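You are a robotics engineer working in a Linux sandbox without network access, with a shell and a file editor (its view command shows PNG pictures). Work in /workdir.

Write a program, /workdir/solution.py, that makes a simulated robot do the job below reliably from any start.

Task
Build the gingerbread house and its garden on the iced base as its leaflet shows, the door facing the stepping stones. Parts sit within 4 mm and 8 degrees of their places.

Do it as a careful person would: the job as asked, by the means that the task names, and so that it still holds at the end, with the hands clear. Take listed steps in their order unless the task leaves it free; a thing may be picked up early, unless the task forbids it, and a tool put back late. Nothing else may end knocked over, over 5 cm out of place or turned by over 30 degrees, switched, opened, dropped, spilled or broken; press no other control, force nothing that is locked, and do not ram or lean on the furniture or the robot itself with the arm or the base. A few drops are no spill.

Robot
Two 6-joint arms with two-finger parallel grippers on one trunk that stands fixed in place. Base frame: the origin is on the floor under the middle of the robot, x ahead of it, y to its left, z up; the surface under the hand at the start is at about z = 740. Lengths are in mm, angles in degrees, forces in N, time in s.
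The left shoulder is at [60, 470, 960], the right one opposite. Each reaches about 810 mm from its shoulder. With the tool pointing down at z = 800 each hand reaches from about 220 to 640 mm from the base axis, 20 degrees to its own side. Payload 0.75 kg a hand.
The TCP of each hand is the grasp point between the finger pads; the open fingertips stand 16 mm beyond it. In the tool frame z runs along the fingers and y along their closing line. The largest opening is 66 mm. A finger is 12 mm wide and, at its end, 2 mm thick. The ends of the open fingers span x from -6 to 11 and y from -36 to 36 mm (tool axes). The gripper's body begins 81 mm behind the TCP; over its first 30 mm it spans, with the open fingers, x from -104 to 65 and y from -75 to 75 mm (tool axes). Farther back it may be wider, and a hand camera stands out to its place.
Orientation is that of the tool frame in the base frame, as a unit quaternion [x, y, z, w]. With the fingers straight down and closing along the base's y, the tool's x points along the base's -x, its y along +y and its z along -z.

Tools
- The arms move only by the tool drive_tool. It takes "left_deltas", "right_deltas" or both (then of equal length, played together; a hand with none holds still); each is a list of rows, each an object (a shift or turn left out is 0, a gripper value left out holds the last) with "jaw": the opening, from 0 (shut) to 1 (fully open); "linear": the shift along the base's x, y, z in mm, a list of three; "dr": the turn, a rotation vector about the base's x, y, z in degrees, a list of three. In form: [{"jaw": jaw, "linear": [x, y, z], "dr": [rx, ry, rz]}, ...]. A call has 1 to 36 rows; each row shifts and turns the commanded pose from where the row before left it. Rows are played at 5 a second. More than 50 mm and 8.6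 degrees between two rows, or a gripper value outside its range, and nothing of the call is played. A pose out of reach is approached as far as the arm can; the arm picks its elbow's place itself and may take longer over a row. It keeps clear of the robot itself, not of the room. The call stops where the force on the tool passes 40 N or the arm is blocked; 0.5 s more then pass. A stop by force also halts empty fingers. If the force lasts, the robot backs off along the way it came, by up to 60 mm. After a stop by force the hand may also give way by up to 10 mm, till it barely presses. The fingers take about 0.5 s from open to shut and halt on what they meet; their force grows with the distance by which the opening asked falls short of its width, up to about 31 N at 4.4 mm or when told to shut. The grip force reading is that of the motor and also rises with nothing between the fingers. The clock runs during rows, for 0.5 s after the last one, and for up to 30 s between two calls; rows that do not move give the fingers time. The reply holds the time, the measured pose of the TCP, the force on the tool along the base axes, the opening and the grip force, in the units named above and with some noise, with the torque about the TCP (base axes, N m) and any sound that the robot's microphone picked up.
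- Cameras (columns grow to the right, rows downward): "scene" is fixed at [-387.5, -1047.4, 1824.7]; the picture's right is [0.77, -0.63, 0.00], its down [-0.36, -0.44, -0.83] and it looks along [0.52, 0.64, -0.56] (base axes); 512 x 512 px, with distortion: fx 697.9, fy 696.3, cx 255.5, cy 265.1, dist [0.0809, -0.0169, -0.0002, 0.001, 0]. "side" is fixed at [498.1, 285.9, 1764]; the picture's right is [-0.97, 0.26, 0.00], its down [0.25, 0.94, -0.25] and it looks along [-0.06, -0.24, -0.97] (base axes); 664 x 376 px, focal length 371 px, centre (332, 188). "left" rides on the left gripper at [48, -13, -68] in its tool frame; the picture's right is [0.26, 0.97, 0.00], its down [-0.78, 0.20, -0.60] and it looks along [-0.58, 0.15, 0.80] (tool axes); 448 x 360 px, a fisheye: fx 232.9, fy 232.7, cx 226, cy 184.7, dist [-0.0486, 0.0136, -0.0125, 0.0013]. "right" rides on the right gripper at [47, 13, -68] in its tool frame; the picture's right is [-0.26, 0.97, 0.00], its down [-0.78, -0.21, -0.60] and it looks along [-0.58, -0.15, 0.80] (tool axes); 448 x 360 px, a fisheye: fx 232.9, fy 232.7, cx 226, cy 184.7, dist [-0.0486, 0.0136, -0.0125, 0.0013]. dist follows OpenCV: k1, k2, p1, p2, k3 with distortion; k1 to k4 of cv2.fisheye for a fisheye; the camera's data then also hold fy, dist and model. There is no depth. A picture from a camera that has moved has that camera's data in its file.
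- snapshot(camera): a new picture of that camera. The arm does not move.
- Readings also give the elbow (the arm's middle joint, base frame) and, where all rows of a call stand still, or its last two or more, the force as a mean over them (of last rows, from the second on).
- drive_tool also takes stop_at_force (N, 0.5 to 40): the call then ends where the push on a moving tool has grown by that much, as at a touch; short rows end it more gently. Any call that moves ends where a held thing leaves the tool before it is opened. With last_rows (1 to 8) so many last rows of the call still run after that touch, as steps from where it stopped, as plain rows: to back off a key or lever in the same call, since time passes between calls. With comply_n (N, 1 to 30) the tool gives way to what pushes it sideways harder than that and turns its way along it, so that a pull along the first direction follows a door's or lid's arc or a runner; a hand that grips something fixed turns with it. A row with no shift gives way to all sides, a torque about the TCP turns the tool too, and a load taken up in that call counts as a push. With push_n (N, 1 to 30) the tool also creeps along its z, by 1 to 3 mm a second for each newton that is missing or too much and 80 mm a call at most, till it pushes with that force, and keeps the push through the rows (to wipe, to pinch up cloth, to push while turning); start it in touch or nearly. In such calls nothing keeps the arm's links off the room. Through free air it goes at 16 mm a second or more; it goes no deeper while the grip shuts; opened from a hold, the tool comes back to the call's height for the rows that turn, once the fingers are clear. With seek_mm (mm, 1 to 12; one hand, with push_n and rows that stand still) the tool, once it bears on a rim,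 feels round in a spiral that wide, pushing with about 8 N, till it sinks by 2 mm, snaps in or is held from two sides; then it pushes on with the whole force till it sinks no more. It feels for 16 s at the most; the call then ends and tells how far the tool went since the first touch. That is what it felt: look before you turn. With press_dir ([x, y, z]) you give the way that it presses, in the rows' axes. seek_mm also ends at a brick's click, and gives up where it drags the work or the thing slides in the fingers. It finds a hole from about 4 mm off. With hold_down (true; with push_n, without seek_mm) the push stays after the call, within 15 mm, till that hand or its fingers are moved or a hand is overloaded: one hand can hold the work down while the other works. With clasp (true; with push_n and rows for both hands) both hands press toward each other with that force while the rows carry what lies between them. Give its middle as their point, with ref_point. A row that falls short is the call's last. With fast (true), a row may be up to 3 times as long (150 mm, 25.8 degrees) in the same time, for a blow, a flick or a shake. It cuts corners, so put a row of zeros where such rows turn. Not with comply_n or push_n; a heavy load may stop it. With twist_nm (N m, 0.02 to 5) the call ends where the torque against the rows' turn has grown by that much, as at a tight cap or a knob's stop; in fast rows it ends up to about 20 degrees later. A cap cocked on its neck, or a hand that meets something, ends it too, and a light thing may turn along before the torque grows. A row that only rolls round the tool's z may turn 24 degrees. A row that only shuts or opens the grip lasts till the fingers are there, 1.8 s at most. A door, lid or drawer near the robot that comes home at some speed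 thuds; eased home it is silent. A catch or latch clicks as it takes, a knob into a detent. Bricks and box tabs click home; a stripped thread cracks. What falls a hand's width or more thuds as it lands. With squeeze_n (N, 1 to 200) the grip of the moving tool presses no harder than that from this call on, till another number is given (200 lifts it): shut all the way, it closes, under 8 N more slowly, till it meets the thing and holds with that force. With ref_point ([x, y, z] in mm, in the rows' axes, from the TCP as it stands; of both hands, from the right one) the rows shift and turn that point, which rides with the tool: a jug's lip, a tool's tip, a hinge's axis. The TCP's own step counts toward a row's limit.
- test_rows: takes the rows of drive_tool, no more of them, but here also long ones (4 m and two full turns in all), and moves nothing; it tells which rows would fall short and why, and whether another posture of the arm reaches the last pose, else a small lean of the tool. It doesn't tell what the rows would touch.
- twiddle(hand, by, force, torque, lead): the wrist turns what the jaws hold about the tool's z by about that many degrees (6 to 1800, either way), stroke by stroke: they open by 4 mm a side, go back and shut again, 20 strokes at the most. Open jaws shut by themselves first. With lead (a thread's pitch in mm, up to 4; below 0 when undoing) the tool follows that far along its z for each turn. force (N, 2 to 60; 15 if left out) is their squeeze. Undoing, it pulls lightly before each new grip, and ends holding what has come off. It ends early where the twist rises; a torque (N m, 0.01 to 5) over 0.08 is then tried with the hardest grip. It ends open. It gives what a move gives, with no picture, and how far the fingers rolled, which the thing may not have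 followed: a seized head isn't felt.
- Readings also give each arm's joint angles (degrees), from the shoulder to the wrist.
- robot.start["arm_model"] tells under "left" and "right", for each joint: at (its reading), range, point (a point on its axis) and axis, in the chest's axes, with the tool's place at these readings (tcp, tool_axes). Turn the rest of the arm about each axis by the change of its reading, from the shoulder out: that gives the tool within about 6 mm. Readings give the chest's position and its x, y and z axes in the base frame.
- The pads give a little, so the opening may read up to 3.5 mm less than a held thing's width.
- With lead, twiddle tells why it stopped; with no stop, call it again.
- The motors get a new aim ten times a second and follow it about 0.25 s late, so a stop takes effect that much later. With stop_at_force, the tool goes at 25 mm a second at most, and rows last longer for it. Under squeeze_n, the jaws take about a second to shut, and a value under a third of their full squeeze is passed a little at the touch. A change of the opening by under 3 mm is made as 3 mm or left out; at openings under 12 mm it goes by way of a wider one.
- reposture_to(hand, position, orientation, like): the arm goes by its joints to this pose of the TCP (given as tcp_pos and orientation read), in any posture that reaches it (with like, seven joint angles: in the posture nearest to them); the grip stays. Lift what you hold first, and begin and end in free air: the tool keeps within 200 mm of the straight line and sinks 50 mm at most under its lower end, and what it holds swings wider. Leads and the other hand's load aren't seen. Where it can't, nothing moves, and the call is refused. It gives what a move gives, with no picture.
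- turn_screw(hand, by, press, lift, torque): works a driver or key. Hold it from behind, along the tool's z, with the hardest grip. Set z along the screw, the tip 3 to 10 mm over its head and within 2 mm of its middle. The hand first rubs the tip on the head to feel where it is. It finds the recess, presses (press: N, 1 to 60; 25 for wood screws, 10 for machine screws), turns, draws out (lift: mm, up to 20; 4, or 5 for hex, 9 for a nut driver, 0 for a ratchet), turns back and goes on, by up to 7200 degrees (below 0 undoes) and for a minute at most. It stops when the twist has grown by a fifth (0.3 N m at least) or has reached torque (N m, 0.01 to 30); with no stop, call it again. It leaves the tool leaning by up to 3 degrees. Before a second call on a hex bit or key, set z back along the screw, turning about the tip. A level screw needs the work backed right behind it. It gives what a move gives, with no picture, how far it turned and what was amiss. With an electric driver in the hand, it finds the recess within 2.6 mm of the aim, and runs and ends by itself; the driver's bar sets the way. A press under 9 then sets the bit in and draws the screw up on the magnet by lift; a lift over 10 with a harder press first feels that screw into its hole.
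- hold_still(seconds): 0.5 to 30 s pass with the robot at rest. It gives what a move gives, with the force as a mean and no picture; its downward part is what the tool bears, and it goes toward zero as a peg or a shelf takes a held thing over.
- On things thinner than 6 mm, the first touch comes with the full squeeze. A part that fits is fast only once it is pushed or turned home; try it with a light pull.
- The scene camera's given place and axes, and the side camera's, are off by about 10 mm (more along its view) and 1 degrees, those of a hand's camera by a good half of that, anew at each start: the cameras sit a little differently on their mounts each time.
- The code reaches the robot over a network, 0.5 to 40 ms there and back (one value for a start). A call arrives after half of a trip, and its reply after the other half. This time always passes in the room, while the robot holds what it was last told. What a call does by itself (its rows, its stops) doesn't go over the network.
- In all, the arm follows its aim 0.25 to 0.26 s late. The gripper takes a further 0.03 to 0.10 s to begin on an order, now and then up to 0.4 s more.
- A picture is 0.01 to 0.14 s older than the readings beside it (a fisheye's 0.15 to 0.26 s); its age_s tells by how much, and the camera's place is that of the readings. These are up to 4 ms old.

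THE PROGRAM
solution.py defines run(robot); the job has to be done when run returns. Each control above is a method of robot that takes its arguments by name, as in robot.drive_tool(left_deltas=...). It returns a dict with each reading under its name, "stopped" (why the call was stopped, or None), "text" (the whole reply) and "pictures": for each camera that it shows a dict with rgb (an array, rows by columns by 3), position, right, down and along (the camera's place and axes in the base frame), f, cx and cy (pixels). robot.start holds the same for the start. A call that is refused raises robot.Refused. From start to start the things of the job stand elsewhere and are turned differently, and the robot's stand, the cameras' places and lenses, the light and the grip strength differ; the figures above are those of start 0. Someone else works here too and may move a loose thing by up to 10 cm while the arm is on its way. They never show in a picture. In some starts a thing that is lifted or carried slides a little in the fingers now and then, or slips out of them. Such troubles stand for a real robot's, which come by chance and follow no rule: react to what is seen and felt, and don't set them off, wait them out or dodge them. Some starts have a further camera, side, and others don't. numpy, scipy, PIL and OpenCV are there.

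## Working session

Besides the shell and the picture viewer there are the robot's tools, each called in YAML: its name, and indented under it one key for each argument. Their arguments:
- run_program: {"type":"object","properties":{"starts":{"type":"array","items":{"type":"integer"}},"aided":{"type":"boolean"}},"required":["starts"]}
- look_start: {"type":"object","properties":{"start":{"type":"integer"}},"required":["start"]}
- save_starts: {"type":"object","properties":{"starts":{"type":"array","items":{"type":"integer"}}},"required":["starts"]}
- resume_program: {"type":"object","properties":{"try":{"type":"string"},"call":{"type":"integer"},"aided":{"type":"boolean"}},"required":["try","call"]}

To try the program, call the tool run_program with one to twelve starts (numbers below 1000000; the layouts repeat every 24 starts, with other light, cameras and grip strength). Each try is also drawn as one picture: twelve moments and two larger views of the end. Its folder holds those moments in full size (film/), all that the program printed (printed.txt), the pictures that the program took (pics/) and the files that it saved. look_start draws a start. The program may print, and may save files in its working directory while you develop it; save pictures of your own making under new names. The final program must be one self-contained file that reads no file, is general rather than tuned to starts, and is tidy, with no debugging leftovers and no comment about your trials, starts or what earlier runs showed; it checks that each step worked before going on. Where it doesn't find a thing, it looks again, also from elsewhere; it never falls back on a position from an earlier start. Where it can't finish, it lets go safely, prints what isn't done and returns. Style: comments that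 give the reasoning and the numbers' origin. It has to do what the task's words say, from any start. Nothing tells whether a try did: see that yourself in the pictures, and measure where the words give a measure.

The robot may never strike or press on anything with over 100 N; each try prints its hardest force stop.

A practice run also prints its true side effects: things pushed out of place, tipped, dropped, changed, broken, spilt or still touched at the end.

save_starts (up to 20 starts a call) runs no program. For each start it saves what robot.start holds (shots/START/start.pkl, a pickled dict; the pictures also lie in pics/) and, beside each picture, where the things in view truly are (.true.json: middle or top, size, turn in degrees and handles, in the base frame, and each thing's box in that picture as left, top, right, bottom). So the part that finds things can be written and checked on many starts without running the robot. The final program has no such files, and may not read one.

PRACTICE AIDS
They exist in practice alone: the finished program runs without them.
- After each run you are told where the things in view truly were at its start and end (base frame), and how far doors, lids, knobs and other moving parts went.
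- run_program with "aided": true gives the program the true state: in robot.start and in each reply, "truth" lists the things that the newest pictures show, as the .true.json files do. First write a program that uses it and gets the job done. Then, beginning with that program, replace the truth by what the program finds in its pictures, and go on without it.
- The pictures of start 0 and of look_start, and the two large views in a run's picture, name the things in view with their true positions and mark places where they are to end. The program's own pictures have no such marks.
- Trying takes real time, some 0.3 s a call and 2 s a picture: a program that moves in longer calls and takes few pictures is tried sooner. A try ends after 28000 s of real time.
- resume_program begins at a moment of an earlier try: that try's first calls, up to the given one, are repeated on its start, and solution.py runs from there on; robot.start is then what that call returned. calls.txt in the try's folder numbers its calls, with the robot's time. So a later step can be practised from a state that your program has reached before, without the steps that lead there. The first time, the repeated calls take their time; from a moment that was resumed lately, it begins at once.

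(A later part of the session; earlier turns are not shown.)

```bash
cd /workdir; cat src/f_arm.py src/g_bench.py src/h_calibrate.py
```

```text
# ---------------------------------------------------------------------------------------------
# One arm
# ---------------------------------------------------------------------------------------------

# Plates need a firm hold, or they turn between the pads. Sweets crack under the full squeeze, and
# soft ones keep a dent from 7 N on, which a light squeeze passes a little at the touch.
SQUEEZE = {**dict.fromkeys(PLATES, 25.0),
           'roof': 7.0, 'candy stick': 10.0, 'lollipop': 12.0, 'stem': 4.0, 'cap': 4.0}


class Arm(Chain):
    """Drives the true tool pose: the joint readings plus `zero`, which calibration finds."""
    # Measured against the readings: a joint sticks till its order leads it by so many degrees.
    STICK = np.array([0.15, 0.9, 0.35, 0.15, 0.19, 0.14])

    def __init__(self, robot, name):
        super().__init__(name)
        self.robot, self.name = robot, name
        self.zero, self.trim, self.stick = np.zeros(6), np.zeros(6), self.STICK
        self.load, self.hold = None, None   # the thing in the hand, and its pose in the tool frame
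        self.grasp, self.width = None, 0.0   # the tool's pose on it as meant, and its width there
        self.claim = None   # postures that the other arm has to keep out of
        self.read(robot.start)
        picture = robot.start['pictures'][name]
        camera = shift(*picture['position'])
        camera[:3, :3] = Rotation.from_matrix(
            np.transpose([picture[axis] for axis in ('right', 'down', 'along')])).as_matrix()
        self.mount = self.given_mount = inverse(self.pose) @ camera
        self.home = shift(300, -300 * self.sign, 1000) @ aim(35 * self.sign)
        self.order = self.pose   # the pose that the robot is commanded to

    def read(self, reply):
        """The joint angles come rounded to 0.1 degrees; the tool's reading sharpens them."""
        q = np.delete(reply[f'{self.name}_joint angles'], 2)
        tool = shift(*reply[f'{self.name}_tcp_pos'])
        tool[:3, :3] = Rotation.from_quat(reply[f'{self.name}_orientation']).as_matrix()
        self.reading = q + np.linalg.lstsq(
            np.vstack([np.eye(6), self.jacobian(q)]),
            np.r_[np.zeros(6), difference(self.forward(q), tool)], rcond=None)[0]
        self.gap = reply[f'{self.name}_finger_gap']
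        if self.load:
            self.load.pose = self.pose @ self.hold

    @property
    def q(self):
        return self.reading + self.zero

    @property
    def pose(self):
        return self.forward(self.q)

    def balls(self, q=None, gap=None, loaded=True):
        """The hand, the forearm and the load as balls in the room, for one or many postures."""
        frames = self.links(self.q if q is None else q)
        hand = hand_balls(self.gap if gap is None else gap)
        if self.load and loaded:
            hand = np.vstack([hand, carried(self.hold, PART_BALLS[self.load.kind])])
        return np.concatenate([carried(frames[-1], hand), carried(frames[2], FOREARM_BALLS)], -2)

    def reserved(self):
        """The balls where the arm is, and where it has said that it is about to go."""
        postures = self.q if self.claim is None else np.vstack([self.q, self.claim])
        return self.balls(postures).reshape(-1, 4)

    def holds(self, width):
        """Whether the fingers stand on something that wide. The pads give by some millimetres."""
        return 0.6 * width - 2 < self.gap < width + 2.5

    def check_load(self):
        if self.load and not self.holds(self.width):
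            self.load.lost, self.load = True, None
            raise Trouble(f'the {self.name} hand has lost its load')

    def anchor(self):
        """Command the arm, in absolute terms, to where it stands.

        Rows are relative, and the robot drops without a word what it cannot do of them: near a
        limit, near itself, after a stop. All later rows would then be off by as much.
        """
        q = np.clip(self.solve(self.pose), JOINT_LOW, JOINT_HIGH)
        order = self.order_for(q)
        with contextlib.suppress(self.robot.Refused):   # the other hand may be too near
            self.read(self.robot.reposture_to(
                hand=self.name, position=order[:3, 3].tolist(),
                orientation=Rotation.from_matrix(order[:3, :3]).as_quat().tolist(),
                like=np.insert(q - self.zero, 2, 0).tolist()))
            self.order = order

    def play(self, orders, gap=None, lag=35.0, **options):
        """Send poses (as the robot reads them) as rows. The tool may trail them by `lag`."""
        rows, poses = [], [self.order]
        for order in orders:
            step = difference(poses[-1], order)
            count = int(max(norm(step[:3]) / 49, norm(step[3:]) / 8.5)) + 1
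            row = {'linear': (step[:3] / count).tolist(), 'dr': (step[3:] / count).tolist()}
            rows += [row if gap is None else {**row, 'jaw': min(gap / OPEN, 1.0)}] * count
            poses += [moved(order, -step * k / count) for k in reversed(range(count))]
        for first in range(0, len(rows), 36):
            reply = self.robot.drive_tool(**{f'{self.name}_deltas': rows[first:first + 36]},
                                          **options)
            self.read(reply)
            self.order = poses[min(first + 36, len(rows))]
            behind = apart(self.order, self.forward(self.reading)) > lag
            if reply['stopped'] or behind:
                self.order = self.forward(self.reading)
                self.anchor()
            self.check_load()
            if reply['stopped'] or behind:
                raise Trouble(f'the {self.name} arm did not get there: {reply["stopped"] or "it lags"}')

    def order_for(self, q, lead=0.0):
        """The order that holds the joints at q, where shoulder and elbow sag under the arm."""
        frames = self.links(q)
        levers = [norm(frames[-1][..., :2, 3] + 3 * frames[4][..., :2, 3]
                       - 4 * frames[k][..., :2, 3]) / 4 for k in (1, 2)]
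        sag = np.multiply.outer(levers[0], [0, -0.002, 0, 0, 0, 0])
        sag += np.multiply.outer(levers[1], [0, 0, -0.0014, 0, 0, 0])
        return self.forward(q - self.zero + sag + self.trim + lead)

    def follow(self, path, gap=None, free=True):
        """Go through joint postures, one a row, leading each joint by its friction.

        In free air, what a joint misses by tells its sag and its friction at this place.
        """
        ways = np.transpose([courses(steps) for steps in np.diff([self.q, *path], axis=0).T])
        orders = list(self.order_for(path, self.stick * ways))
        # The last row takes the lead off again, or the joints would creep on.
        self.play(orders + [orders[-1], self.order_for(path[-1])], gap)
        if free and apart(self.forward(path[-1]), self.pose) < 9:   # else something held it back
            miss = 0.25 * np.clip(path[-1] - self.q, -0.6, 0.6)
            self.trim += miss
            self.stick = np.clip(self.stick + miss * ways[-1], 0.5 * self.STICK, 2 * self.STICK)

    def straight(self, pose, pace):
        """Postures along the straight line to a pose, `pace` mm a row and slower at its end."""
        step = difference(self.pose, pose)
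        rows = max(norm(step[:3]) / pace, norm(step[3:]) / min(pace, 7.0))
        return self.solve(np.array([moved(self.pose, step * share) for share in eased(rows)]))

    def glide(self, pose, pace=10.0, free=True):
        self.follow(self.straight(pose, pace), free=free)

    def settle(self, pose, within):
        """Try again, a few times at most. Each try scatters by 0.7 mm sideways and 1 mm in height."""
        for _ in range(3):
            if norm(difference(self.pose, pose) * [1, 1, 0.6, 1, 1, 1]) > within:
                self.follow(self.solve(pose)[None])

    def grip(self, gap, squeeze=18.0):
        self.play([self.order], gap, squeeze_n=squeeze)


def courses(steps):
    """For each of a joint's steps: the way it is going, or 0 where it hardly goes anywhere."""
    runs = np.r_[0, np.cumsum(np.diff(np.sign(steps)) != 0)]
    return np.clip(np.bincount(runs, steps)[runs] / 0.05, -1, 1)


def eased(rows):
    """Shares of a way that takes `rows` rows at full speed, with a soft start and a softer end."""
    speeds = np.r_[0.4, 0.75, np.ones(int(max(np.ceil(rows - 2.4), 0))), 0.7, 0.4, 0.15]
    speeds = speeds if rows > 1.2 else np.array([0.5, 0.5, 0.2])
    return np.cumsum(speeds) / speeds.sum()


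# ---------------------------------------------------------------------------------------------
# The bench: what stands where, and how the arms get about without touching it
# ---------------------------------------------------------------------------------------------

def ball_gaps(a, b):
    """The least gap between each cloud of balls in a and the one cloud b."""
    squares = (a[..., None, :3] ** 2).sum(-1) + (b[:, :3] ** 2).sum(-1) - 2 * a[..., :3] @ b[:, :3].T
    return (np.sqrt(np.maximum(squares, 0)) - a[..., 3:] - b[:, 3]).min((-1, -2))


def gap_to(balls, things):
    """The least gap between each cloud of balls and these things, as far as it is under 30 mm."""
    points, gaps = balls[..., :3], np.full(balls.shape[:-2], 30.0)
    low, high = points.reshape(-1, 3).min(0) - 70, points.reshape(-1, 3).max(0) + 70
    for thing in things:
        if norm(thing.centre - np.clip(thing.centre, low, high)) < norm(thing.size):
            gaps = np.minimum(gaps, (thing.distance(points) - balls[..., 3]).min(-1))
    return gaps


def from_side(way, weight=0.06):
    """A wish for Bench.post: to be seen from that direction."""
    return lambda ways, _: weight * angle_between(ways, way)


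class Bench:
    ROOMY = 22.0   # the gap kept on free moves: the arm strays up to 10 mm from its path
    ALOOF = 34.0   # the gap kept from the other arm: nearer, the robot cuts moves short

    def __init__(self, robot):
        self.robot = robot
        self.arms = [Arm(robot, name) for name in ('left', 'right')]
        self.things = []
        self.base = self.rack = None
        # Till the table is surveyed: keep over the tallest part, and short of a leaning leaflet.
        self.floor, self.far_end = TABLE + 115, 650.0
        self.left_end, self.right_end = np.inf, -np.inf   # of the room for the kit
        self.setbacks, self.random = 0, np.random.default_rng(0)
        self.balance = {arm: np.ones(3, np.float32) for arm in self.arms}

    def other(self, arm):
        return self.arms[arm is self.arms[0]]

    def whim(self, shape=None):
        """A chance cost that grows with each setback, so that a failed plan is not made again."""
        return 1.5 * self.setbacks * self.random.random(shape)

    def standing(self, *but):
        """The things that are in no hand."""
        loads = [arm.load for arm in self.arms]
        return [thing for thing in self.things if thing not in but and thing not in loads]

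    def clearance(self, balls, things):
        """The least gap between each cloud of balls and the room with these things in it."""
        x, y, z = np.moveaxis(balls[..., :3], -1, 0)
        gaps = np.minimum(z - self.floor, np.maximum(x - 170, z - 835))   # the robot's platform
        gaps = np.minimum(gaps, np.hypot(x - 20, y) - 60)                 # its post
        shoulders = np.stack([x - 60, np.abs(y) - 470, np.maximum(z - 980, 0)], -1)
        gaps = np.minimum(gaps, norm(shoulders) - 100)                    # and its shoulders
        gaps = np.minimum(gaps, 0.9 * (self.far_end - x) + 0.42 * (z - TABLE))
        # To the left of the rack stands someone else's work, up to 80 mm high.
        beside = np.maximum(self.left_end - y, 310 - x)
        gaps = np.minimum(gaps, np.maximum(beside, z - TABLE - 80))
        return np.minimum((gaps - balls[..., 3]).min(-1), gap_to(balls, things))

    def room_for(self, arm, q, gap=None, mind_other=True):
        """The gap that an arm would have in each posture, from the room and the other arm."""
        balls = arm.balls(q, gap)
        gaps = self.clearance(balls, self.standing())
        if not mind_other:
            return gaps
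        return np.minimum(gaps, ball_gaps(balls, self.other(arm).reserved()) * self.ROOMY / self.ALOOF)

    def detours(self, arm, goal, tight):
        """Lists of postures through which a way may lead, the plainest first.

        A tight end is best left, or come to, from above or along the fingers.
        """
        def off(pose, up, back):
            return [arm.solve(arm.lifted(pose @ shift(z=-back), up))] if up or back else []

        def length(ends):
            return sum(sum(end) or 300 * (gap < self.ROOMY - 3) for end, gap in zip(ends, tight))

        ends = [(0, 0), (50, 0), (0, 50), (110, 0), (50, 70)]
        for first, last in sorted(itertools.product(ends, ends), key=length):
            yield off(arm.pose, *first) + off(goal, *last)
        random = np.random.default_rng(0)
        for spread in np.linspace(0, 1, 24):
            first, last = (off(pose, random.uniform(10, 90), random.uniform(0, 70))[0]
                           for pose in (arm.pose, goal))
            middle = (first + last) / 2 + random.normal(size=6) * 25 * spread
            middle[:3] += (arm.solve(arm.home) - middle)[:3] * random.uniform(0.3, 1)
            yield [first, np.clip(middle, JOINT_LOW, JOINT_HIGH), last]

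    def way(self, arm, goal, gap, roomy):
        """Joint postures, one a row, that lead to the goal pose clear of everything, or None.

        Near its ends, where it is slow, a way may be as tight as those ends are.
        """
        start, end = arm.q, arm.solve(goal)
        width = max(arm.gap, gap or 0)
        tight = self.room_for(arm, np.array([start, end]), width) - 2.5
        for corners in self.detours(arm, goal, tight) if self.room_for(arm, end, gap) > 0 else []:
            corners = np.array([start, *corners, end])
            fine = np.vstack([np.linspace(a, b, int(np.abs(b - a).max() / 2) + 2)[:-1]
                              for a, b in zip(corners[:-1], corners[1:])] + [end])
            poses = arm.forward(fine)
            shifts = norm(np.diff(poses[:, :3, 3], axis=0))
            turns = np.degrees(norm(np.diff(poses[:, :3, :3], axis=0).reshape(-1, 9)) / np.sqrt(2))
            gone = np.r_[0, np.cumsum(np.maximum(shifts, 2 * turns))]
            leeway = 0.25 * np.maximum(np.array([gone, gone[-1] - gone]) - 45, 0)
            needed = np.minimum(roomy, (tight[:, None] + leeway).min(0))
            if all((self.room_for(arm, fine[k::5], width) >= needed[k::5]).all()
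                   for k in (0, 2, 4) if k < len(fine)):
                pace = np.interp(needed[1:], (6, self.ROOMY), (0.3, 1))
                rows = np.max([shifts / 44, turns / 7.6, np.abs(np.diff(fine, axis=0)).max(1) / 10],
                              axis=0)
                rows = np.r_[0, np.cumsum(rows / pace + 1e-6)]
                at = eased(rows[-1]) * rows[-1]
                return np.transpose([np.interp(at, rows, joint) for joint in fine.T])
        return None

    def travel(self, arm, goal, gap=None, shoo=True, must=True):
        """A free move. The other arm goes home first if it is in the way and may be shooed."""
        other = self.other(arm)
        crowded = shoo and ball_gaps(arm.balls(arm.solve(goal), gap), other.balls()) < self.ALOOF
        path = None if crowded else self.way(arm, goal, gap, self.ROOMY)
        if path is None and shoo:
            with contextlib.suppress(Trouble):
                self.send_home(other)
            path = self.way(arm, goal, gap, self.ROOMY)
        if path is None and must:
            path = self.way(arm, goal, gap, self.ROOMY / 2)
        if path is None and must and goal is not arm.home:
            self.send_home(arm)
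            path = self.way(arm, goal, gap, self.ROOMY / 2)
        if path is not None:
            arm.trim *= 0.6   # what was learnt at one spot holds only in part at the next
            arm.anchor()
            arm.follow(path, gap)
        elif must:
            raise Trouble(f'no free way for the {arm.name} arm')
        return path is not None

    def send_home(self, arm):
        if norm(difference(arm.pose, arm.home)) > 25:
            self.travel(arm, arm.home, shoo=False)

    def snap(self, arm):
        """A picture from where the arm stands. The still row first brings fresh readings."""
        arm.play([arm.order])
        picture = self.robot.snapshot(camera=arm.name)['pictures'][arm.name]
        hands = np.vstack([arm.balls(loaded=False)[:2 * len(FINGER)],
                           self.other(arm).balls(loaded=False)])
        view = View(picture, arm.pose @ arm.mount, hands)
        view.balance = self.balance[arm]
        return view

    def look(self, *args, **options):
        return self.snap(self.post(*args, **options))

    def post(self, spots, arms=None, distances=(170, 220, 280), wish=from_side(Z), but=(), shoo=True):
        """Send an empty hand to the best place from which its camera sees these points.

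        `wish` adds a cost, in seconds of travel, for each way to the eye and its posture.
        """
        spots = np.reshape(spots, (-1, 3))
        distance, slope, bearing, roll = grid(distances, (5, 20, 35, 50, 65, 80), span(0, 330, 30),
                                              span(0, 330, 30))
        # The fingers fill the picture's lower half, so the middle goes 16 degrees above its axis.
        cameras = (shift(*spots.mean(0)) @ turn(2, bearing) @ turn(1, slope) @ shift(z=distance)
                   @ turn(0, 180) @ turn(2, roll) @ turn(0, -16))
        offers = []
        for arm in arms or [arm for arm in self.arms if not arm.load]:
            poses = cameras @ inverse(arm.mount)
            index = np.flatnonzero(arm.slack(poses) > 5)
            q = arm.solve(poses[index])
            costs = np.abs(q - arm.q).max(1) / 45 + (distance[index] - distances[0]) / 25
            costs += wish(unit(cameras[index, :3, 3] - spots.mean(0)), q) + self.whim(len(q))
            offers += [(cost, i, self.arms.index(arm), poses[i], False)
                       for cost, i in zip(costs, index)]
        # Each offer is weighed roughly, then with what hides the points, then tried.
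        heapq.heapify(offers)
        things, sight, tries = [t for t in self.things if t not in but], {}, 0
        while offers and tries < 14:
            cost, i, side, pose, weighed = heapq.heappop(offers)
            arm = self.arms[side]
            q, blockers = arm.solve(pose), self.other(arm).balls(loaded=False)
            if not weighed:
                if (side, i // 12) not in sight:
                    sight[side, i // 12] = in_sight(cameras[i, :3, 3], spots, blockers, things).mean()
                if sight[side, i // 12] > 0.15 and self.room_for(arm, q, OPEN, not shoo) > self.ROOMY:
                    crowded = ball_gaps(arm.balls(q, OPEN), blockers) < self.ALOOF
                    cost += 8 * (1 - sight[side, i // 12]) + 3 * crowded
                    heapq.heappush(offers, (cost, i, side, pose, True))
            elif self.travel(arm, pose, OPEN, shoo, must=False):
                return arm
            else:
                tries += 1
        raise Trouble('no place to look from')


# ---------------------------------------------------------------------------------------------
# Calibration on the iced base
# ---------------------------------------------------------------------------------------------

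class Calibration:
    """Finds each arm's joint offsets and camera mount from many views of the base.

    The task gives the tool as 2 to 6 degrees off its readings and a hand camera as some
    millimetres and half a degree off its mount; DOUBT shares that out over the twelve unknowns.
    """
    DOUBT = np.array([1.2, 0.5, 0.5, 2.5, 1.5, 2.5, 4.0, 4.0, 8.0, 0.6, 0.6, 0.6])
    SCATTER = np.array([0.3, 0.3, 0.3, 0.06, 0.06, 0.06])   # of a pose, due to the readings

    def __init__(self, arms):
        self.arms, self.sightings, self.values = arms, [], np.zeros(25)
        self.moves = [0]   # the sightings before which the base has been moved

    def add(self, arm, view, fit):
        """Take in one fit of the base, update the arms and return the base's pose."""
        weights = np.linalg.cholesky(np.linalg.inv(
            np.linalg.inv(fit.information + 1e-3 * np.eye(6)) + np.diag(self.SCATTER ** 2))).T
        self.sightings.append((self.arms.index(arm), arm.reading, weights, fit.pose,
                               inverse(fit.pose) @ view.pose))
        worst, result = self.solve(self.moves)
        if worst > 6:   # someone has moved the base: find out when
            splits = [self.moves + [k] for k in range(self.moves[-1] + 1, len(self.sightings))]
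            for moves in splits:
                trial = self.solve(moves)[1]
                if trial.cost < result.cost - 15:
                    result, self.moves = trial, moves
        self.values = result.x[:25]
        for each, values in zip(self.arms, self.values[:24].reshape(2, 12)):
            each.zero, each.mount = values[:6], each.given_mount @ nudge(values[6:])
        return flat(*result.x[-3:], TABLE + self.values[24])

    def base_moved(self):
        self.moves = sorted({*self.moves, len(self.sightings)})

    def solve(self, moves):
        side, readings, weights, rough, seen = (np.array(a) for a in zip(*self.sightings))
        stay = np.searchsorted(moves, np.arange(len(side)), 'right') - 1

        def errors(values):
            cameras = np.zeros((len(side), 4, 4))
            for k, (arm, own) in enumerate(zip(self.arms, values[:24].reshape(2, 12))):
                cameras[side == k] = (arm.forward(readings[side == k] + own[:6])
                                      @ arm.given_mount @ nudge(own[6:]))
            places = flat(*values[25:].reshape(-1, 3)[stay].T, TABLE + values[24])
            off = seen @ inverse(cameras) @ places
            turns = np.degrees(off[:, [2, 0, 1], [1, 2, 0]] - off[:, [1, 2, 0], [2, 0, 1]]) / 2
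            misfit = np.einsum('nij,nj->ni', weights, np.c_[off[:, :3, 3], turns])
            return np.r_[values[:25] / np.r_[self.DOUBT, self.DOUBT, 1.0], misfit.ravel()]

        first = np.c_[rough[moves, :2, 3], yaw_of(rough[moves])]
        result = least_squares(errors, np.r_[self.values, first.ravel()], method='lm')
        return np.abs(result.fun).max(), result
```

```bash
cd /workdir; cat src/j_grasps.py src/k_plan.py
```

```text
# ---------------------------------------------------------------------------------------------
# The ways to hold each kind
# ---------------------------------------------------------------------------------------------

# The turns that leave a part looking the same.
SPINS = turn(2, span(0, 345, 15))
SYMMETRY = {kind: turn(2, [0, 180]) for kind in PLATES}
SYMMETRY.update({'roof': shift()[None], 'lollipop': SPINS, 'stem': SPINS, 'cap': SPINS,
                 'candy stick': np.vstack([SPINS, SPINS @ turn(0, 180)])})


def fingertips(past=0.0):
    """Turns a frame into a tool pose whose fingertips reach `past` beyond that frame's origin."""
    return shift(-TIP_X, 0, np.asarray(past) - TIP_Z)


class Grasps:
    """Tool poses in a part's frame, with the part's width there and a cost for a poor hold.

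    Each stands for all that its part's symmetry makes of it, as the hand cannot tell those apart.
    """

    def __init__(self, kind, *sets):
        tools, widths, costs = (np.concatenate(column) for column in zip(*sets))
        balls = carried(tools, hand_balls(widths + 6))
        free = (Thing(kind, shift()).distance(balls[..., :3], 20) - balls[..., 3]).min(-1) > 0.5
        self.kind, self.tools, self.widths, self.costs = kind, tools[free], widths[free], costs[free]

    def around(self, pose):
        """The tool poses at a part, by grasp and by symmetry."""
        return pose @ SYMMETRY[self.kind] @ self.tools[:, None]


def by_faces(solid):
    """A plate between the pads, from any side. Off its middle, a push turns it in the grip."""
    step = max(solid.size[0] / 4, 6.5)
    tilts = np.r_[span(-60, 60, 10), span(80, 280, 20)]
    x, z, tilt, roll = grid(step * np.arange(4), span(6, 2 * solid.size[2], 0.8 * step), tilts,
                            (0, 180))
    tools = shift(x, 0, z) @ aim(0, tilt, roll) @ fingertips()
    across, back = grid((-4, 0, 4), (1, 5, 9, 13, 17))
    pad = apply(tools, np.c_[TIP_X + across, 0 * back, TIP_Z - back])
    inside = solid.planar(pad[..., 0], pad[..., 2]) < 0
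    cover, root = inside.mean(1), apply(tools, [TIP_X, 0, TIP_Z - 30])
    keep = (cover > 0.55) & (inside[:, back < 6].mean(1) > 0.8)
    keep &= solid.planar(root[:, 0], root[:, 2]) > -3   # no deeper than the hand backs off
    costs = 4 * (1 - cover) + np.abs(pad[..., 0].mean(1)) / 12
    return tools[keep], np.full(keep.sum(), solid.thick), costs[keep]


def by_rim(solid):
    """A plate that has fallen flat, between two places on its rim that face each other."""
    points, normals = along(np.vstack([solid.outline, solid.outline[:1]]), 6)
    i, j = np.nonzero(norm(points[:, None] - points) > 0)
    line = points[i] - points[j]
    slant = np.maximum(angle_between(line, normals[i]), angle_between(-line, normals[j]))
    middle = (points[i] + points[j]) / 2
    costs = 6 + slant / 6 + norm(middle - solid.centre[::2]) / 10
    good = np.flatnonzero((slant < 24) & (norm(line) < OPEN - 5) & (middle[:, 0] >= 0)
                          & (solid.planar(*middle.T) < -2))
    pick, tilt = grid(good[np.argsort(costs[good])[:40]], (-30, -15, 0, 15, 30))
    past = solid.thick / 2 - 1 - TIP_HALF * np.abs(np.sin(np.radians(tilt)))
    frames = shift(middle[pick, 0], 0, middle[pick, 1]) @ turn(0, 90)
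    tools = frames @ aim(heading(line[pick]) - 90, tilt) @ fingertips(past)
    return (np.vstack([tools, tools @ shift(2 * TIP_X) @ turn(2, 180)]),
            np.tile(norm(line[pick]), 2), np.tile(costs[pick], 2))


def about_axis(width, heights, pasts, tilts, bearings=(0,), rolls=(0, 180), axis=(0, 0, 0)):
    """A round part, at these heights on its axis. The farther past that, the safer the hold."""
    height, past, bearing, tilt, roll = grid(heights, pasts, bearings, tilts, rolls)
    tools = shift(*axis[:2], height) @ aim(bearing, tilt, roll) @ fingertips(past)
    return tools, np.full(len(tools), width), 0.4 * (max(pasts) - past) + 0.02 * np.abs(height)


GRASPS = {kind: Grasps(kind, by_faces(SOLIDS[kind][0]), by_rim(SOLIDS[kind][0])) for kind in PLATES}
GRASPS.update({kind: Grasps(kind, about_axis(*how)) for kind, how in {
    'roof': (19.0, [17], [2, 5], [0, 10, 20, *span(30, 54, 4)], span(0, 345, 15), (0, 180), KNOB),
    'candy stick': (9.0, [0, -22], [1, 2.5, 4], span(40, 140, 10)),
    'lollipop': (23.0, [0], [4], span(0, 110, 5), [0], span(0, 345, 15)),
    'stem': (18.0, [19, 24], [3, 6], span(0, 130, 5)),
    'cap': (28.0, [5], [1, 2, 3], [*span(0, 50, 5), *span(130, 180, 10)])}.items()})


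# ---------------------------------------------------------------------------------------------
# Planning: which hand takes a part and how, and where the holders must stand for that
# ---------------------------------------------------------------------------------------------
# Costs are in rough units of risk; an endless cost means that it cannot be done.

BACK = 42.0   # the hand comes and goes along its fingers from this far
HAND_OVER, RELAY = 6.0, 9.0
# The heights over its seat at which a part can catch on something: the rim of a slot or hole,
# the walls' top and the ends of the two notches, the footed tree's tips and the end of its slit,
# the stem's pin. A roof and the candy stick are just laid on.
GATES = {kind: [SLOT_DEPTH] for kind in RESTS}
GATES.update({'window gable': [51, 27.7, 23], 'door gable': [51, 27.7, 23],
              'pointed tree': [58, 29], 'stem': [HOLE_DEPTH], 'lollipop': [HOLE_DEPTH],
              'cap': [8], 'roof': [], 'candy stick': []})
ENTRY = {kind: max(gates, default=5) for kind, gates in GATES.items()}
FOOT = {'wall': 54, 'footed tree': 15, 'fence': 25}   # half the length that goes into a slot


def strain(arm, tools, rise=25.0):
    """The cost of working at tool poses, by how near the joints come to their limits."""
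    costs = np.full(tools.shape[:-2], np.inf)
    steep = tools[..., 2, 2] < -0.4   # any flatter and the wrist would touch the table
    tools = tools[steep]
    slack = np.min([arm.slack(poses) for poses in
                    (tools, tools @ shift(z=-BACK), raised(tools, rise))], axis=0)
    costs[steep] = np.where(slack > 0, 7 * np.exp(-slack / 12) + 2 + 2 * tools[:, 2, 2], np.inf)
    return costs


def crowding(tools, widths, things, clearance=gap_to, least=0.3):
    """The cost of working at tool poses, by how near the slightly opened hand comes to things.

    Fingertips may all but touch what a part lies on. Farther back the hand is less well known
    and swings wider, so it keeps up to 8 mm more, also on its way in and out.
    """
    body = np.vstack([BODY + [0, 0, -back, 8] for back in (0, 25, 50)])
    fingers = hand_balls(widths + 7)[..., :-len(BODY), :]
    fingers[..., 3] += np.clip(0.14 * (TIP_Z - 12 - fingers[..., 2]), 0, 7)
    balls = np.concatenate([carried(tools, fingers), carried(tools, body)], -2)
    gaps = clearance(balls, things) if len(tools) else np.zeros(0)
    return np.where(gaps > least, 4 * np.exp(-gaps / 2.5), np.inf)


def laying_costs(kind):
    """For each grasp: nothing if the part can be laid on the table with it, else a high cost."""
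    tools = GRASPS[kind].around(RESTS[kind][0])
    lowest = carried(tools, hand_balls(GRASPS[kind].widths[:, None] + 7)) @ [0, 0, 1, -1]
    return np.where(((tools[..., 2, 2] < -0.62) & (lowest.min(-1) > -0.5)).any(1), 0.0, 30.0)


LAYING = {kind: laying_costs(kind) for kind in RESTS}


def best_pass(held, width, grasps, costs, able=True):
    """The cheapest grasp for the other hand that keeps clear of a hand at `held` on the part."""
    tools = grasps.around(shift())
    able = able & (angle_between(tools[..., :3, 2], held[:3, 2]) > 55)
    costs = np.where(able, costs[:, None], np.inf)
    giver = carried(held, hand_balls(width + 16))
    giver[-len(BODY):, 3] += 8
    order = np.argsort(costs, axis=None)[:min(np.isfinite(costs).sum(), 600)]
    for batch in np.array_split(order, len(order) // 40 + 1) if len(order) else []:
        rows, columns = np.unravel_index(batch, costs.shape)
        takers = carried(tools[rows, columns], hand_balls(grasps.widths[rows] + 16))
        gaps = ball_gaps(takers, giver)
        total = np.where(gaps > 3.5, costs[rows, columns] + 4 * np.exp(-gaps / 5), np.inf)
        for best in np.argsort(total)[:np.isfinite(total).sum()]:
            tool = tools[rows[best], columns[best]]
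            backed = np.array([takers[best] - BACK * tool[:, 2], takers[best] + BACK * held[:, 2]])
            if ball_gaps(backed, giver).min() > 14:   # the gap opens as either hand backs off
                return total[best], tool, grasps.widths[rows[best]]
    return np.inf, None, None


def swept(holder, step):
    """Points on a holder's rim all along a shift."""
    x, y = SOLIDS[holder.kind][0].size[:2]
    rim = along(np.array([(x, -y), (x, y), (-x, y), (-x, -y), (x, -y)]), 12)[0]
    rim = np.vstack([rim, np.transpose(grid((-x, x), (-y, y)))])
    rim = apply(holder.pose, np.insert(rim, 2, 3, axis=1))
    return rim + np.linspace(0, 1, int(norm(step) / 12) + 2)[:, None, None] * step


class Planner(Surveyor):
    def __init__(self, robot):
        super().__init__(robot)
        self.seatings = self.ways_to_seat()

    @staticmethod
    def ways_to_seat():
        """For each part of the leaflet: its grasps, in the base's frame, that the rest leaves free."""
        built, seatings = [Thing('base', shift())], []
        for kind, seat in PARTS:
            grasps = GRASPS[kind]
            tools = grasps.around(seat)
            rows, columns = np.nonzero(tools[..., 2, 2] < -0.55)
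            costs = crowding(tools[rows, columns], grasps.widths[rows], built) + grasps.costs[rows]
            keep = np.flatnonzero(costs < costs.min() + 4)
            keep = np.random.default_rng(0).permutation(keep)[:220]   # a sample tells enough
            seatings.append((rows[keep], tools[rows, columns][keep], costs[keep]))
            built.append(Thing(kind, seat))
        return seatings

    def loose(self, kind):
        return [thing for thing in self.standing() if thing.kind == kind and thing.seat is None]

    def effort(self, arm, tools, widths, but, rise=25.0, least=0.3):
        """The cost for an arm to work at tool poses among all standing things but one."""
        costs = strain(arm, tools, rise)
        able = np.isfinite(costs)
        if able.any():
            forearms = carried(arm.links(arm.solve(tools[able]))[2], FOREARM_BALLS)
            costs[able] += np.where(self.clearance(forearms, self.standing(but)) > 10, 0, np.inf)
            costs[able] += crowding(tools[able], np.broadcast_to(widths, able.shape)[able],
                                    self.standing(but), self.clearance, least)
        return costs

    def offers(self, arm, kind, pose, but=None, rise=25.0, extra=0.0):
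        """The costs, by grasp and symmetry, for an arm to hold a part at a pose."""
        grasps = GRASPS[kind]
        costs = np.outer(grasps.costs + extra, np.ones(len(SYMMETRY[kind])))
        rows = np.isfinite(costs[:, 0])
        costs[rows] += self.effort(arm, grasps.around(pose)[rows], grasps.widths[rows, None], but,
                                   rise)
        return costs

    def seat_costs(self, kind, seat):
        """For each arm, the cost of seating a part with each grasp."""
        return {arm: self.offers(arm, kind, self.base.pose @ seat, rise=ENTRY[kind] + 25).min(1)
                for arm in self.arms}

    def plan_pick(self, things, seat_costs):
        """The cheapest way to get one of these parts on its way: (thing, arm, grasp, width)."""
        best = (np.inf, None)
        for thing, arm in itertools.product(things, self.arms):
            grasps, costs = GRASPS[thing.kind], self.offers(arm, thing.kind, thing.pose, thing)
            tools = grasps.around(shift())[np.arange(len(costs)), costs.argmin(1)]
            costs, passed = costs.min(1), seat_costs[self.other(arm)]
            least = min(each.min() for each in seat_costs.values())
            totals = costs + np.minimum(seat_costs[arm], least + 25 + LAYING[thing.kind])
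            for row in np.argsort(costs)[:160] if thing.kind in PLATES else []:
                if costs[row] + HAND_OVER + passed.min() >= min(totals.min(), best[0]):
                    break
                totals[row] = min(totals[row], costs[row] + HAND_OVER
                                  + best_pass(tools[row], grasps.widths[row], grasps, passed)[0])
            totals += self.whim(len(totals))
            row = totals.argmin()
            if totals[row] < best[0]:
                best = totals[row], (thing, arm, tools[row], grasps.widths[row])
        return best[1]

    def plan_seating(self, arm, pose):
        """The cost of putting the load down at a pose, and the like pose that suits its hold best.

        If the load has slid, the fingertips may land first; it then drops the last 2 mm.
        """
        poses = pose @ SYMMETRY[arm.load.kind]
        tools = poses @ inverse(arm.hold)
        costs = self.effort(arm, tools, arm.width, None, ENTRY[arm.load.kind] + 15, -2.0)
        if norm(pose[:3, 3] - arm.load.pose[:3, 3]) < 80:   # so near, it had best not turn much
            costs += angle_between(poses[:, :3, :2].sum(-1), arm.load.pose[:3, :2].sum(-1)) / 10
        return costs.min(), poses[costs.argmin()]

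    def plan_entry(self, arm, pose):
        """The poses by which the load goes down into its seat: for each stage a list of them.

        A slot leaves 0.6 mm of play to each side, no more than the arm scatters. So a plate goes
        in with one corner first, which needs a true aim only across the slot. It then slides up
        to the slot's end and is set level, guided by the slot.
        """
        foot = FOOT.get(arm.load.kind)
        stages = [[raised(pose, gate - 4)] for gate in GATES[arm.load.kind]]
        if foot:
            shares = np.array([1, -1, 0.5, -0.5, 0.01])   # of a tilt that lifts the far end 8 mm
            sides, tilts = np.sign(shares), shares * np.degrees(np.arcsin(4 / foot))
            inside, at_end = (stages[0][0] @ shift(sides * (foot + gap)) @ turn(1, tilts)
                              @ shift(-sides * foot) for gap in (-2.5, 2))
            costs = self.effort(arm, inside @ inverse(arm.hold), arm.width, None)
            best = np.argmin(np.minimum(costs, 50) - 6 * np.abs(shares))
            stages = [[inside[best]], [at_end[best], stages[0][0] @ shift(2 * sides[best])]]
        return stages + [[raised(pose, -2)]]

    def plan_pass(self, arm, seat_costs, taker_only=False):
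        """The other hand's grasp on the load: one that seats it, or else lets it be passed back."""
        grasps, held, taker = GRASPS[arm.load.kind], inverse(arm.hold), self.other(arm)
        able = True
        if taker_only:   # the load stays where it is
            tools = grasps.around(arm.load.pose)
            able = np.minimum(taker.slack(tools), taker.slack(tools @ shift(z=-BACK - 15))) > 0
        _, tool, width = best_pass(held, arm.width, grasps, seat_costs[taker], able)
        costs = grasps.costs.copy()
        for _ in range(40 if tool is None else 0):
            _, tool, width = best_pass(held, arm.width, grasps, costs, able)
            if tool is None or best_pass(tool, width, grasps, seat_costs[arm])[1] is not None:
                break
            like = angle_between(grasps.around(shift())[..., :3, 2], tool[:3, 2]).min(1) < 5
            costs[like] = np.inf
        if tool is None:
            raise Trouble(f'the {arm.load.kind} cannot be passed on')
        return tool, width

    def plan_meeting(self, arm, grasp, width):
        """Where a hand holds its load out for the other's grasp: low, and not over the house."""
        taker = self.other(arm)
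        x, y, z, bearing, tilt, roll = grid((270, 350, 430, 510), span(-180, 180, 90), (880, 940),
                                            span(15, 105, 30), (30, 50, 70, 90), span(0, 330, 30))
        gives = shift(x, y, z) @ aim(arm.sign * bearing, tilt, roll)
        takes = gives @ arm.hold @ grasp
        slack = np.min([each.slack(poses @ shift(z=-back)) for back in (0, BACK + 15)
                        for each, poses in ((arm, gives), (taker, takes))], axis=0)
        costs = 7 * np.exp(-slack / 12) + (z - 880) / 60
        costs += 3 * (self.base.distance(np.c_[x, y, 0 * z + TABLE + 9], 30) < 30)
        costs += np.abs(arm.solve(gives) - arm.q).max(1) / 90 + self.whim(len(gives))
        for i in np.argsort(np.where(slack > 3, costs, np.inf))[:min((slack > 3).sum(), 400)]:
            backs, forearms = shift(z=[0, -BACK - 15, -BACK - 40]), len(FOREARM_BALLS)
            giving = arm.balls(arm.solve(gives[i] @ backs), OPEN)
            taking = taker.balls(taker.solve(takes[i] @ backs), OPEN)
            if (self.clearance(giving, self.standing()).min() > self.ROOMY + 5
                    and self.clearance(taking, self.standing()).min() > self.ROOMY + 5
                    and ball_gaps(taking[:, -forearms:], giving[0]).min() > self.ALOOF
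                    and ball_gaps(taking, giving[0, -forearms:]).min() > self.ALOOF):
                return gives[i]
        raise Trouble('the hands have nowhere to meet')

    def plan_put_down(self, arm, seat_costs=None, keep_off=()):
        """A free spot for the load, from where it can be taken to its seat (if costs are given)."""
        load, things = arm.load, self.standing() + list(keep_off)
        rests = [moved(rest, -apply(rest, load.middle) * [1, 1, 0]) for rest in RESTS[load.kind]]
        x, y = grid(span(210, 700, 25), span(self.right_end + 30, self.left_end - 30, 25))
        spots = np.c_[x, y, 0 * x + TABLE + 8]
        spots = spots[np.all([thing.distance(spots) > 35 for thing in things], axis=0)]
        takers = [each for each in self.arms if seat_costs and np.isfinite(seat_costs[each]).any()]
        far = {each: norm(spots - each.shoulder) for each in self.arms}
        remote = np.maximum(far[arm], np.min([far[each] for each in takers or [arm]], axis=0))
        offers = []
        for spot, rest in itertools.product(
                spots[np.argsort(np.abs(remote - 520) + 30 * self.whim(len(spots)))], rests):
            poses = flat(*spot[:2], span(0, 330, 30)) @ rest
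            balls = carried(poses, PART_BALLS[load.kind])
            x, y = balls[..., 0], balls[..., 1]
            inside = ((x > 195) & (y > self.right_end + 15) & (y < self.left_end - 20)).all(1)
            for pose in poses[inside & (gap_to(balls, things) > 26)]:
                cost, pose = self.plan_seating(arm, pose)
                if np.isfinite(cost) and takers:
                    cost += min(self.offers(each, load.kind, pose, extra=seat_costs[each]).min()
                                for each in takers)
                if np.isfinite(cost):
                    offers.append((cost + 30 * (rest is not rests[0]), pose))
            if len(offers) > 40:
                break
        if not offers:
            raise Trouble(f'no free spot for the {load.kind}')
        return min(offers, key=lambda offer: offer[0])[1]

    def riders(self, holder):
        """The things that stand in or lie on a holder."""
        return [thing for thing in self.standing(holder) if thing.kind in RESTS
                and holder.distance(np.r_[thing.centre[:2], TABLE + 9][None], 1)[0] <= 0
                and thing.centre[2] > TABLE + 18]

    def in_the_way(self, holder, step, others):
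        """The things that a holder would come too near on a shift."""
        rim, hits = swept(holder, step), []
        for thing in others:
            gaps = thing.distance(np.vstack([rim, rim + 11 * Z]), 30).min(1)
            if gaps.min() < (min(14.0, gaps[0] - 1.5) if thing.kind not in RESTS else 22.0):
                hits.append(thing)
        return hits

    def plan_site(self, holder, costs_at, keep_off=()):
        """The best shift for a holder, and the loose things that must first leave its way."""
        x, y = grid(span(-300, 60, 20), span(-160, 160, 20))
        steps = np.c_[x, y, 0 * x]
        others = self.standing(holder, *self.riders(holder)) + list(keep_off)
        near, right, _ = swept(holder, 0 * Z)[0].min(0)
        # It stays clear of the robot's platform, of the table's end and of the work on the left.
        steps = steps[(x >= min(205 - near, 0)) & (y >= min(self.right_end - right, 0))
                      & (y <= max(self.left_end - 110 - holder.centre[1], 0))]
        hits = [self.in_the_way(holder, step, others) if norm(step) else [] for step in steps]
        able = [i for i, hit in enumerate(hits) if all(thing.kind in RESTS for thing in hit)]
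        costs = costs_at(shift(*steps[able].T) @ holder.pose) + [
            RELAY * len(hits[i]) + norm(steps[i]) / 40 + 5 * (norm(steps[i]) > 0) for i in able]
        return steps[able[costs.argmin()]], hits[able[costs.argmin()]]

    def rack_costs(self):
        """Gives the cost, for poses of the rack, of taking its plates out. Any miss costs 100."""
        ways = []
        for thing in self.riders(self.rack):
            costs = np.repeat(GRASPS[thing.kind].costs, len(SYMMETRY[thing.kind]))
            tools = GRASPS[thing.kind].around(thing.pose).reshape(-1, 4, 4)
            widths = np.repeat(GRASPS[thing.kind].widths, len(SYMMETRY[thing.kind]))
            steep = tools[:, 2, 2] < -0.6
            costs = costs[steep] + crowding(tools[steep], widths[steep], [self.rack])
            ways.append(inverse(self.rack.pose) @ tools[steep][costs < costs.min() + 1.5])
        return lambda poses: sum(
            np.minimum(strain(self.arms[0], poses[:, None] @ tools).min(1), 100) for tools in ways)

    def base_costs(self):
        """Gives the cost, for poses of the base, of building the rest. Any miss costs 100."""
        done = [thing.seat for thing in self.things if thing.seat is not None]
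        jobs, left = [], {kind: itertools.cycle(self.loose(kind) or [None]) for kind in RESTS}
        for (kind, seat), seating in zip(PARTS, self.seatings):
            if not any(norm(seat[:3, 3] - other[:3, 3]) < 1 for other in done):
                thing = next(left[kind])
                picks = [strain(arm, GRASPS[kind].around(thing.pose)).min(1) if thing else
                         np.zeros(len(GRASPS[kind].costs)) for arm in self.arms]
                detour = min(np.min(picks), 7) + (HAND_OVER if kind in PLATES else RELAY + 6)
                jobs.append((ENTRY[kind] + 25, seating, np.minimum(picks, detour)))

        def costs_at(poses):
            total = np.zeros(len(poses))
            for rise, (rows, tools, costs), picks in jobs:
                tools = poses[:, None] @ tools
                room = self.clearance(carried(tools, BODY[[0, 6, 9, 12]]), []) > 8
                total += np.min([np.where(room, strain(arm, tools, rise) + costs + pick[rows], 100)
                                 for arm, pick in zip(self.arms, picks)], axis=(0, 2)).clip(0, 100)
            return total
        return costs_at

    def plan_drag(self, holder, step):
        """The arm, and the pose in a free slot, with which to drag a holder by a step."""
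        slots = SLOTS if holder is self.base else [(x, 0, 8.2, 186) for x in RACK_SLOTS]
        top = SOLIDS[holder.kind][-1].half[-1, 1]
        tools = []
        for x, y, length, width in slots:
            reach = max(length, width) / 2 - 13
            place, tilt, roll = grid(np.linspace(-reach, reach, int(reach / 5) + 1),
                                     span(-45, 45, 15), (0, 180))
            tools.append(flat(x, y, 90 * (width > length), top) @ shift(place) @ aim(0, tilt, roll))
        tools = holder.pose @ np.vstack(tools)
        # Pulled off its middle, a holder swings round; pushed from behind, it swerves.
        lever = (tools[:, :3, 3] - holder.centre) @ np.transpose([unit(step), np.cross(Z, unit(step))])
        costs = np.abs(lever[:, 1]) / 6 + np.maximum(-lever[:, 0], 0) / 12
        tools, others = tools @ fingertips(), self.standing(holder)
        costs += crowding(raised(tools, -3), np.zeros(len(tools)), others, self.clearance)
        costs += crowding(moved(tools, step), np.zeros(len(tools)),
                          self.standing(holder, *self.riders(holder)), self.clearance)
        costs = np.array([costs + strain(arm, tools) + strain(arm, moved(tools, step + 25 * unit(step)))
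                          + self.whim(len(tools)) for arm in self.arms])
        if not np.isfinite(costs.min()):
            raise Trouble(f'no slot of the {holder.kind} is in reach')
        side, best = np.unravel_index(costs.argmin(), costs.shape)
        return self.arms[side], tools[best]
```

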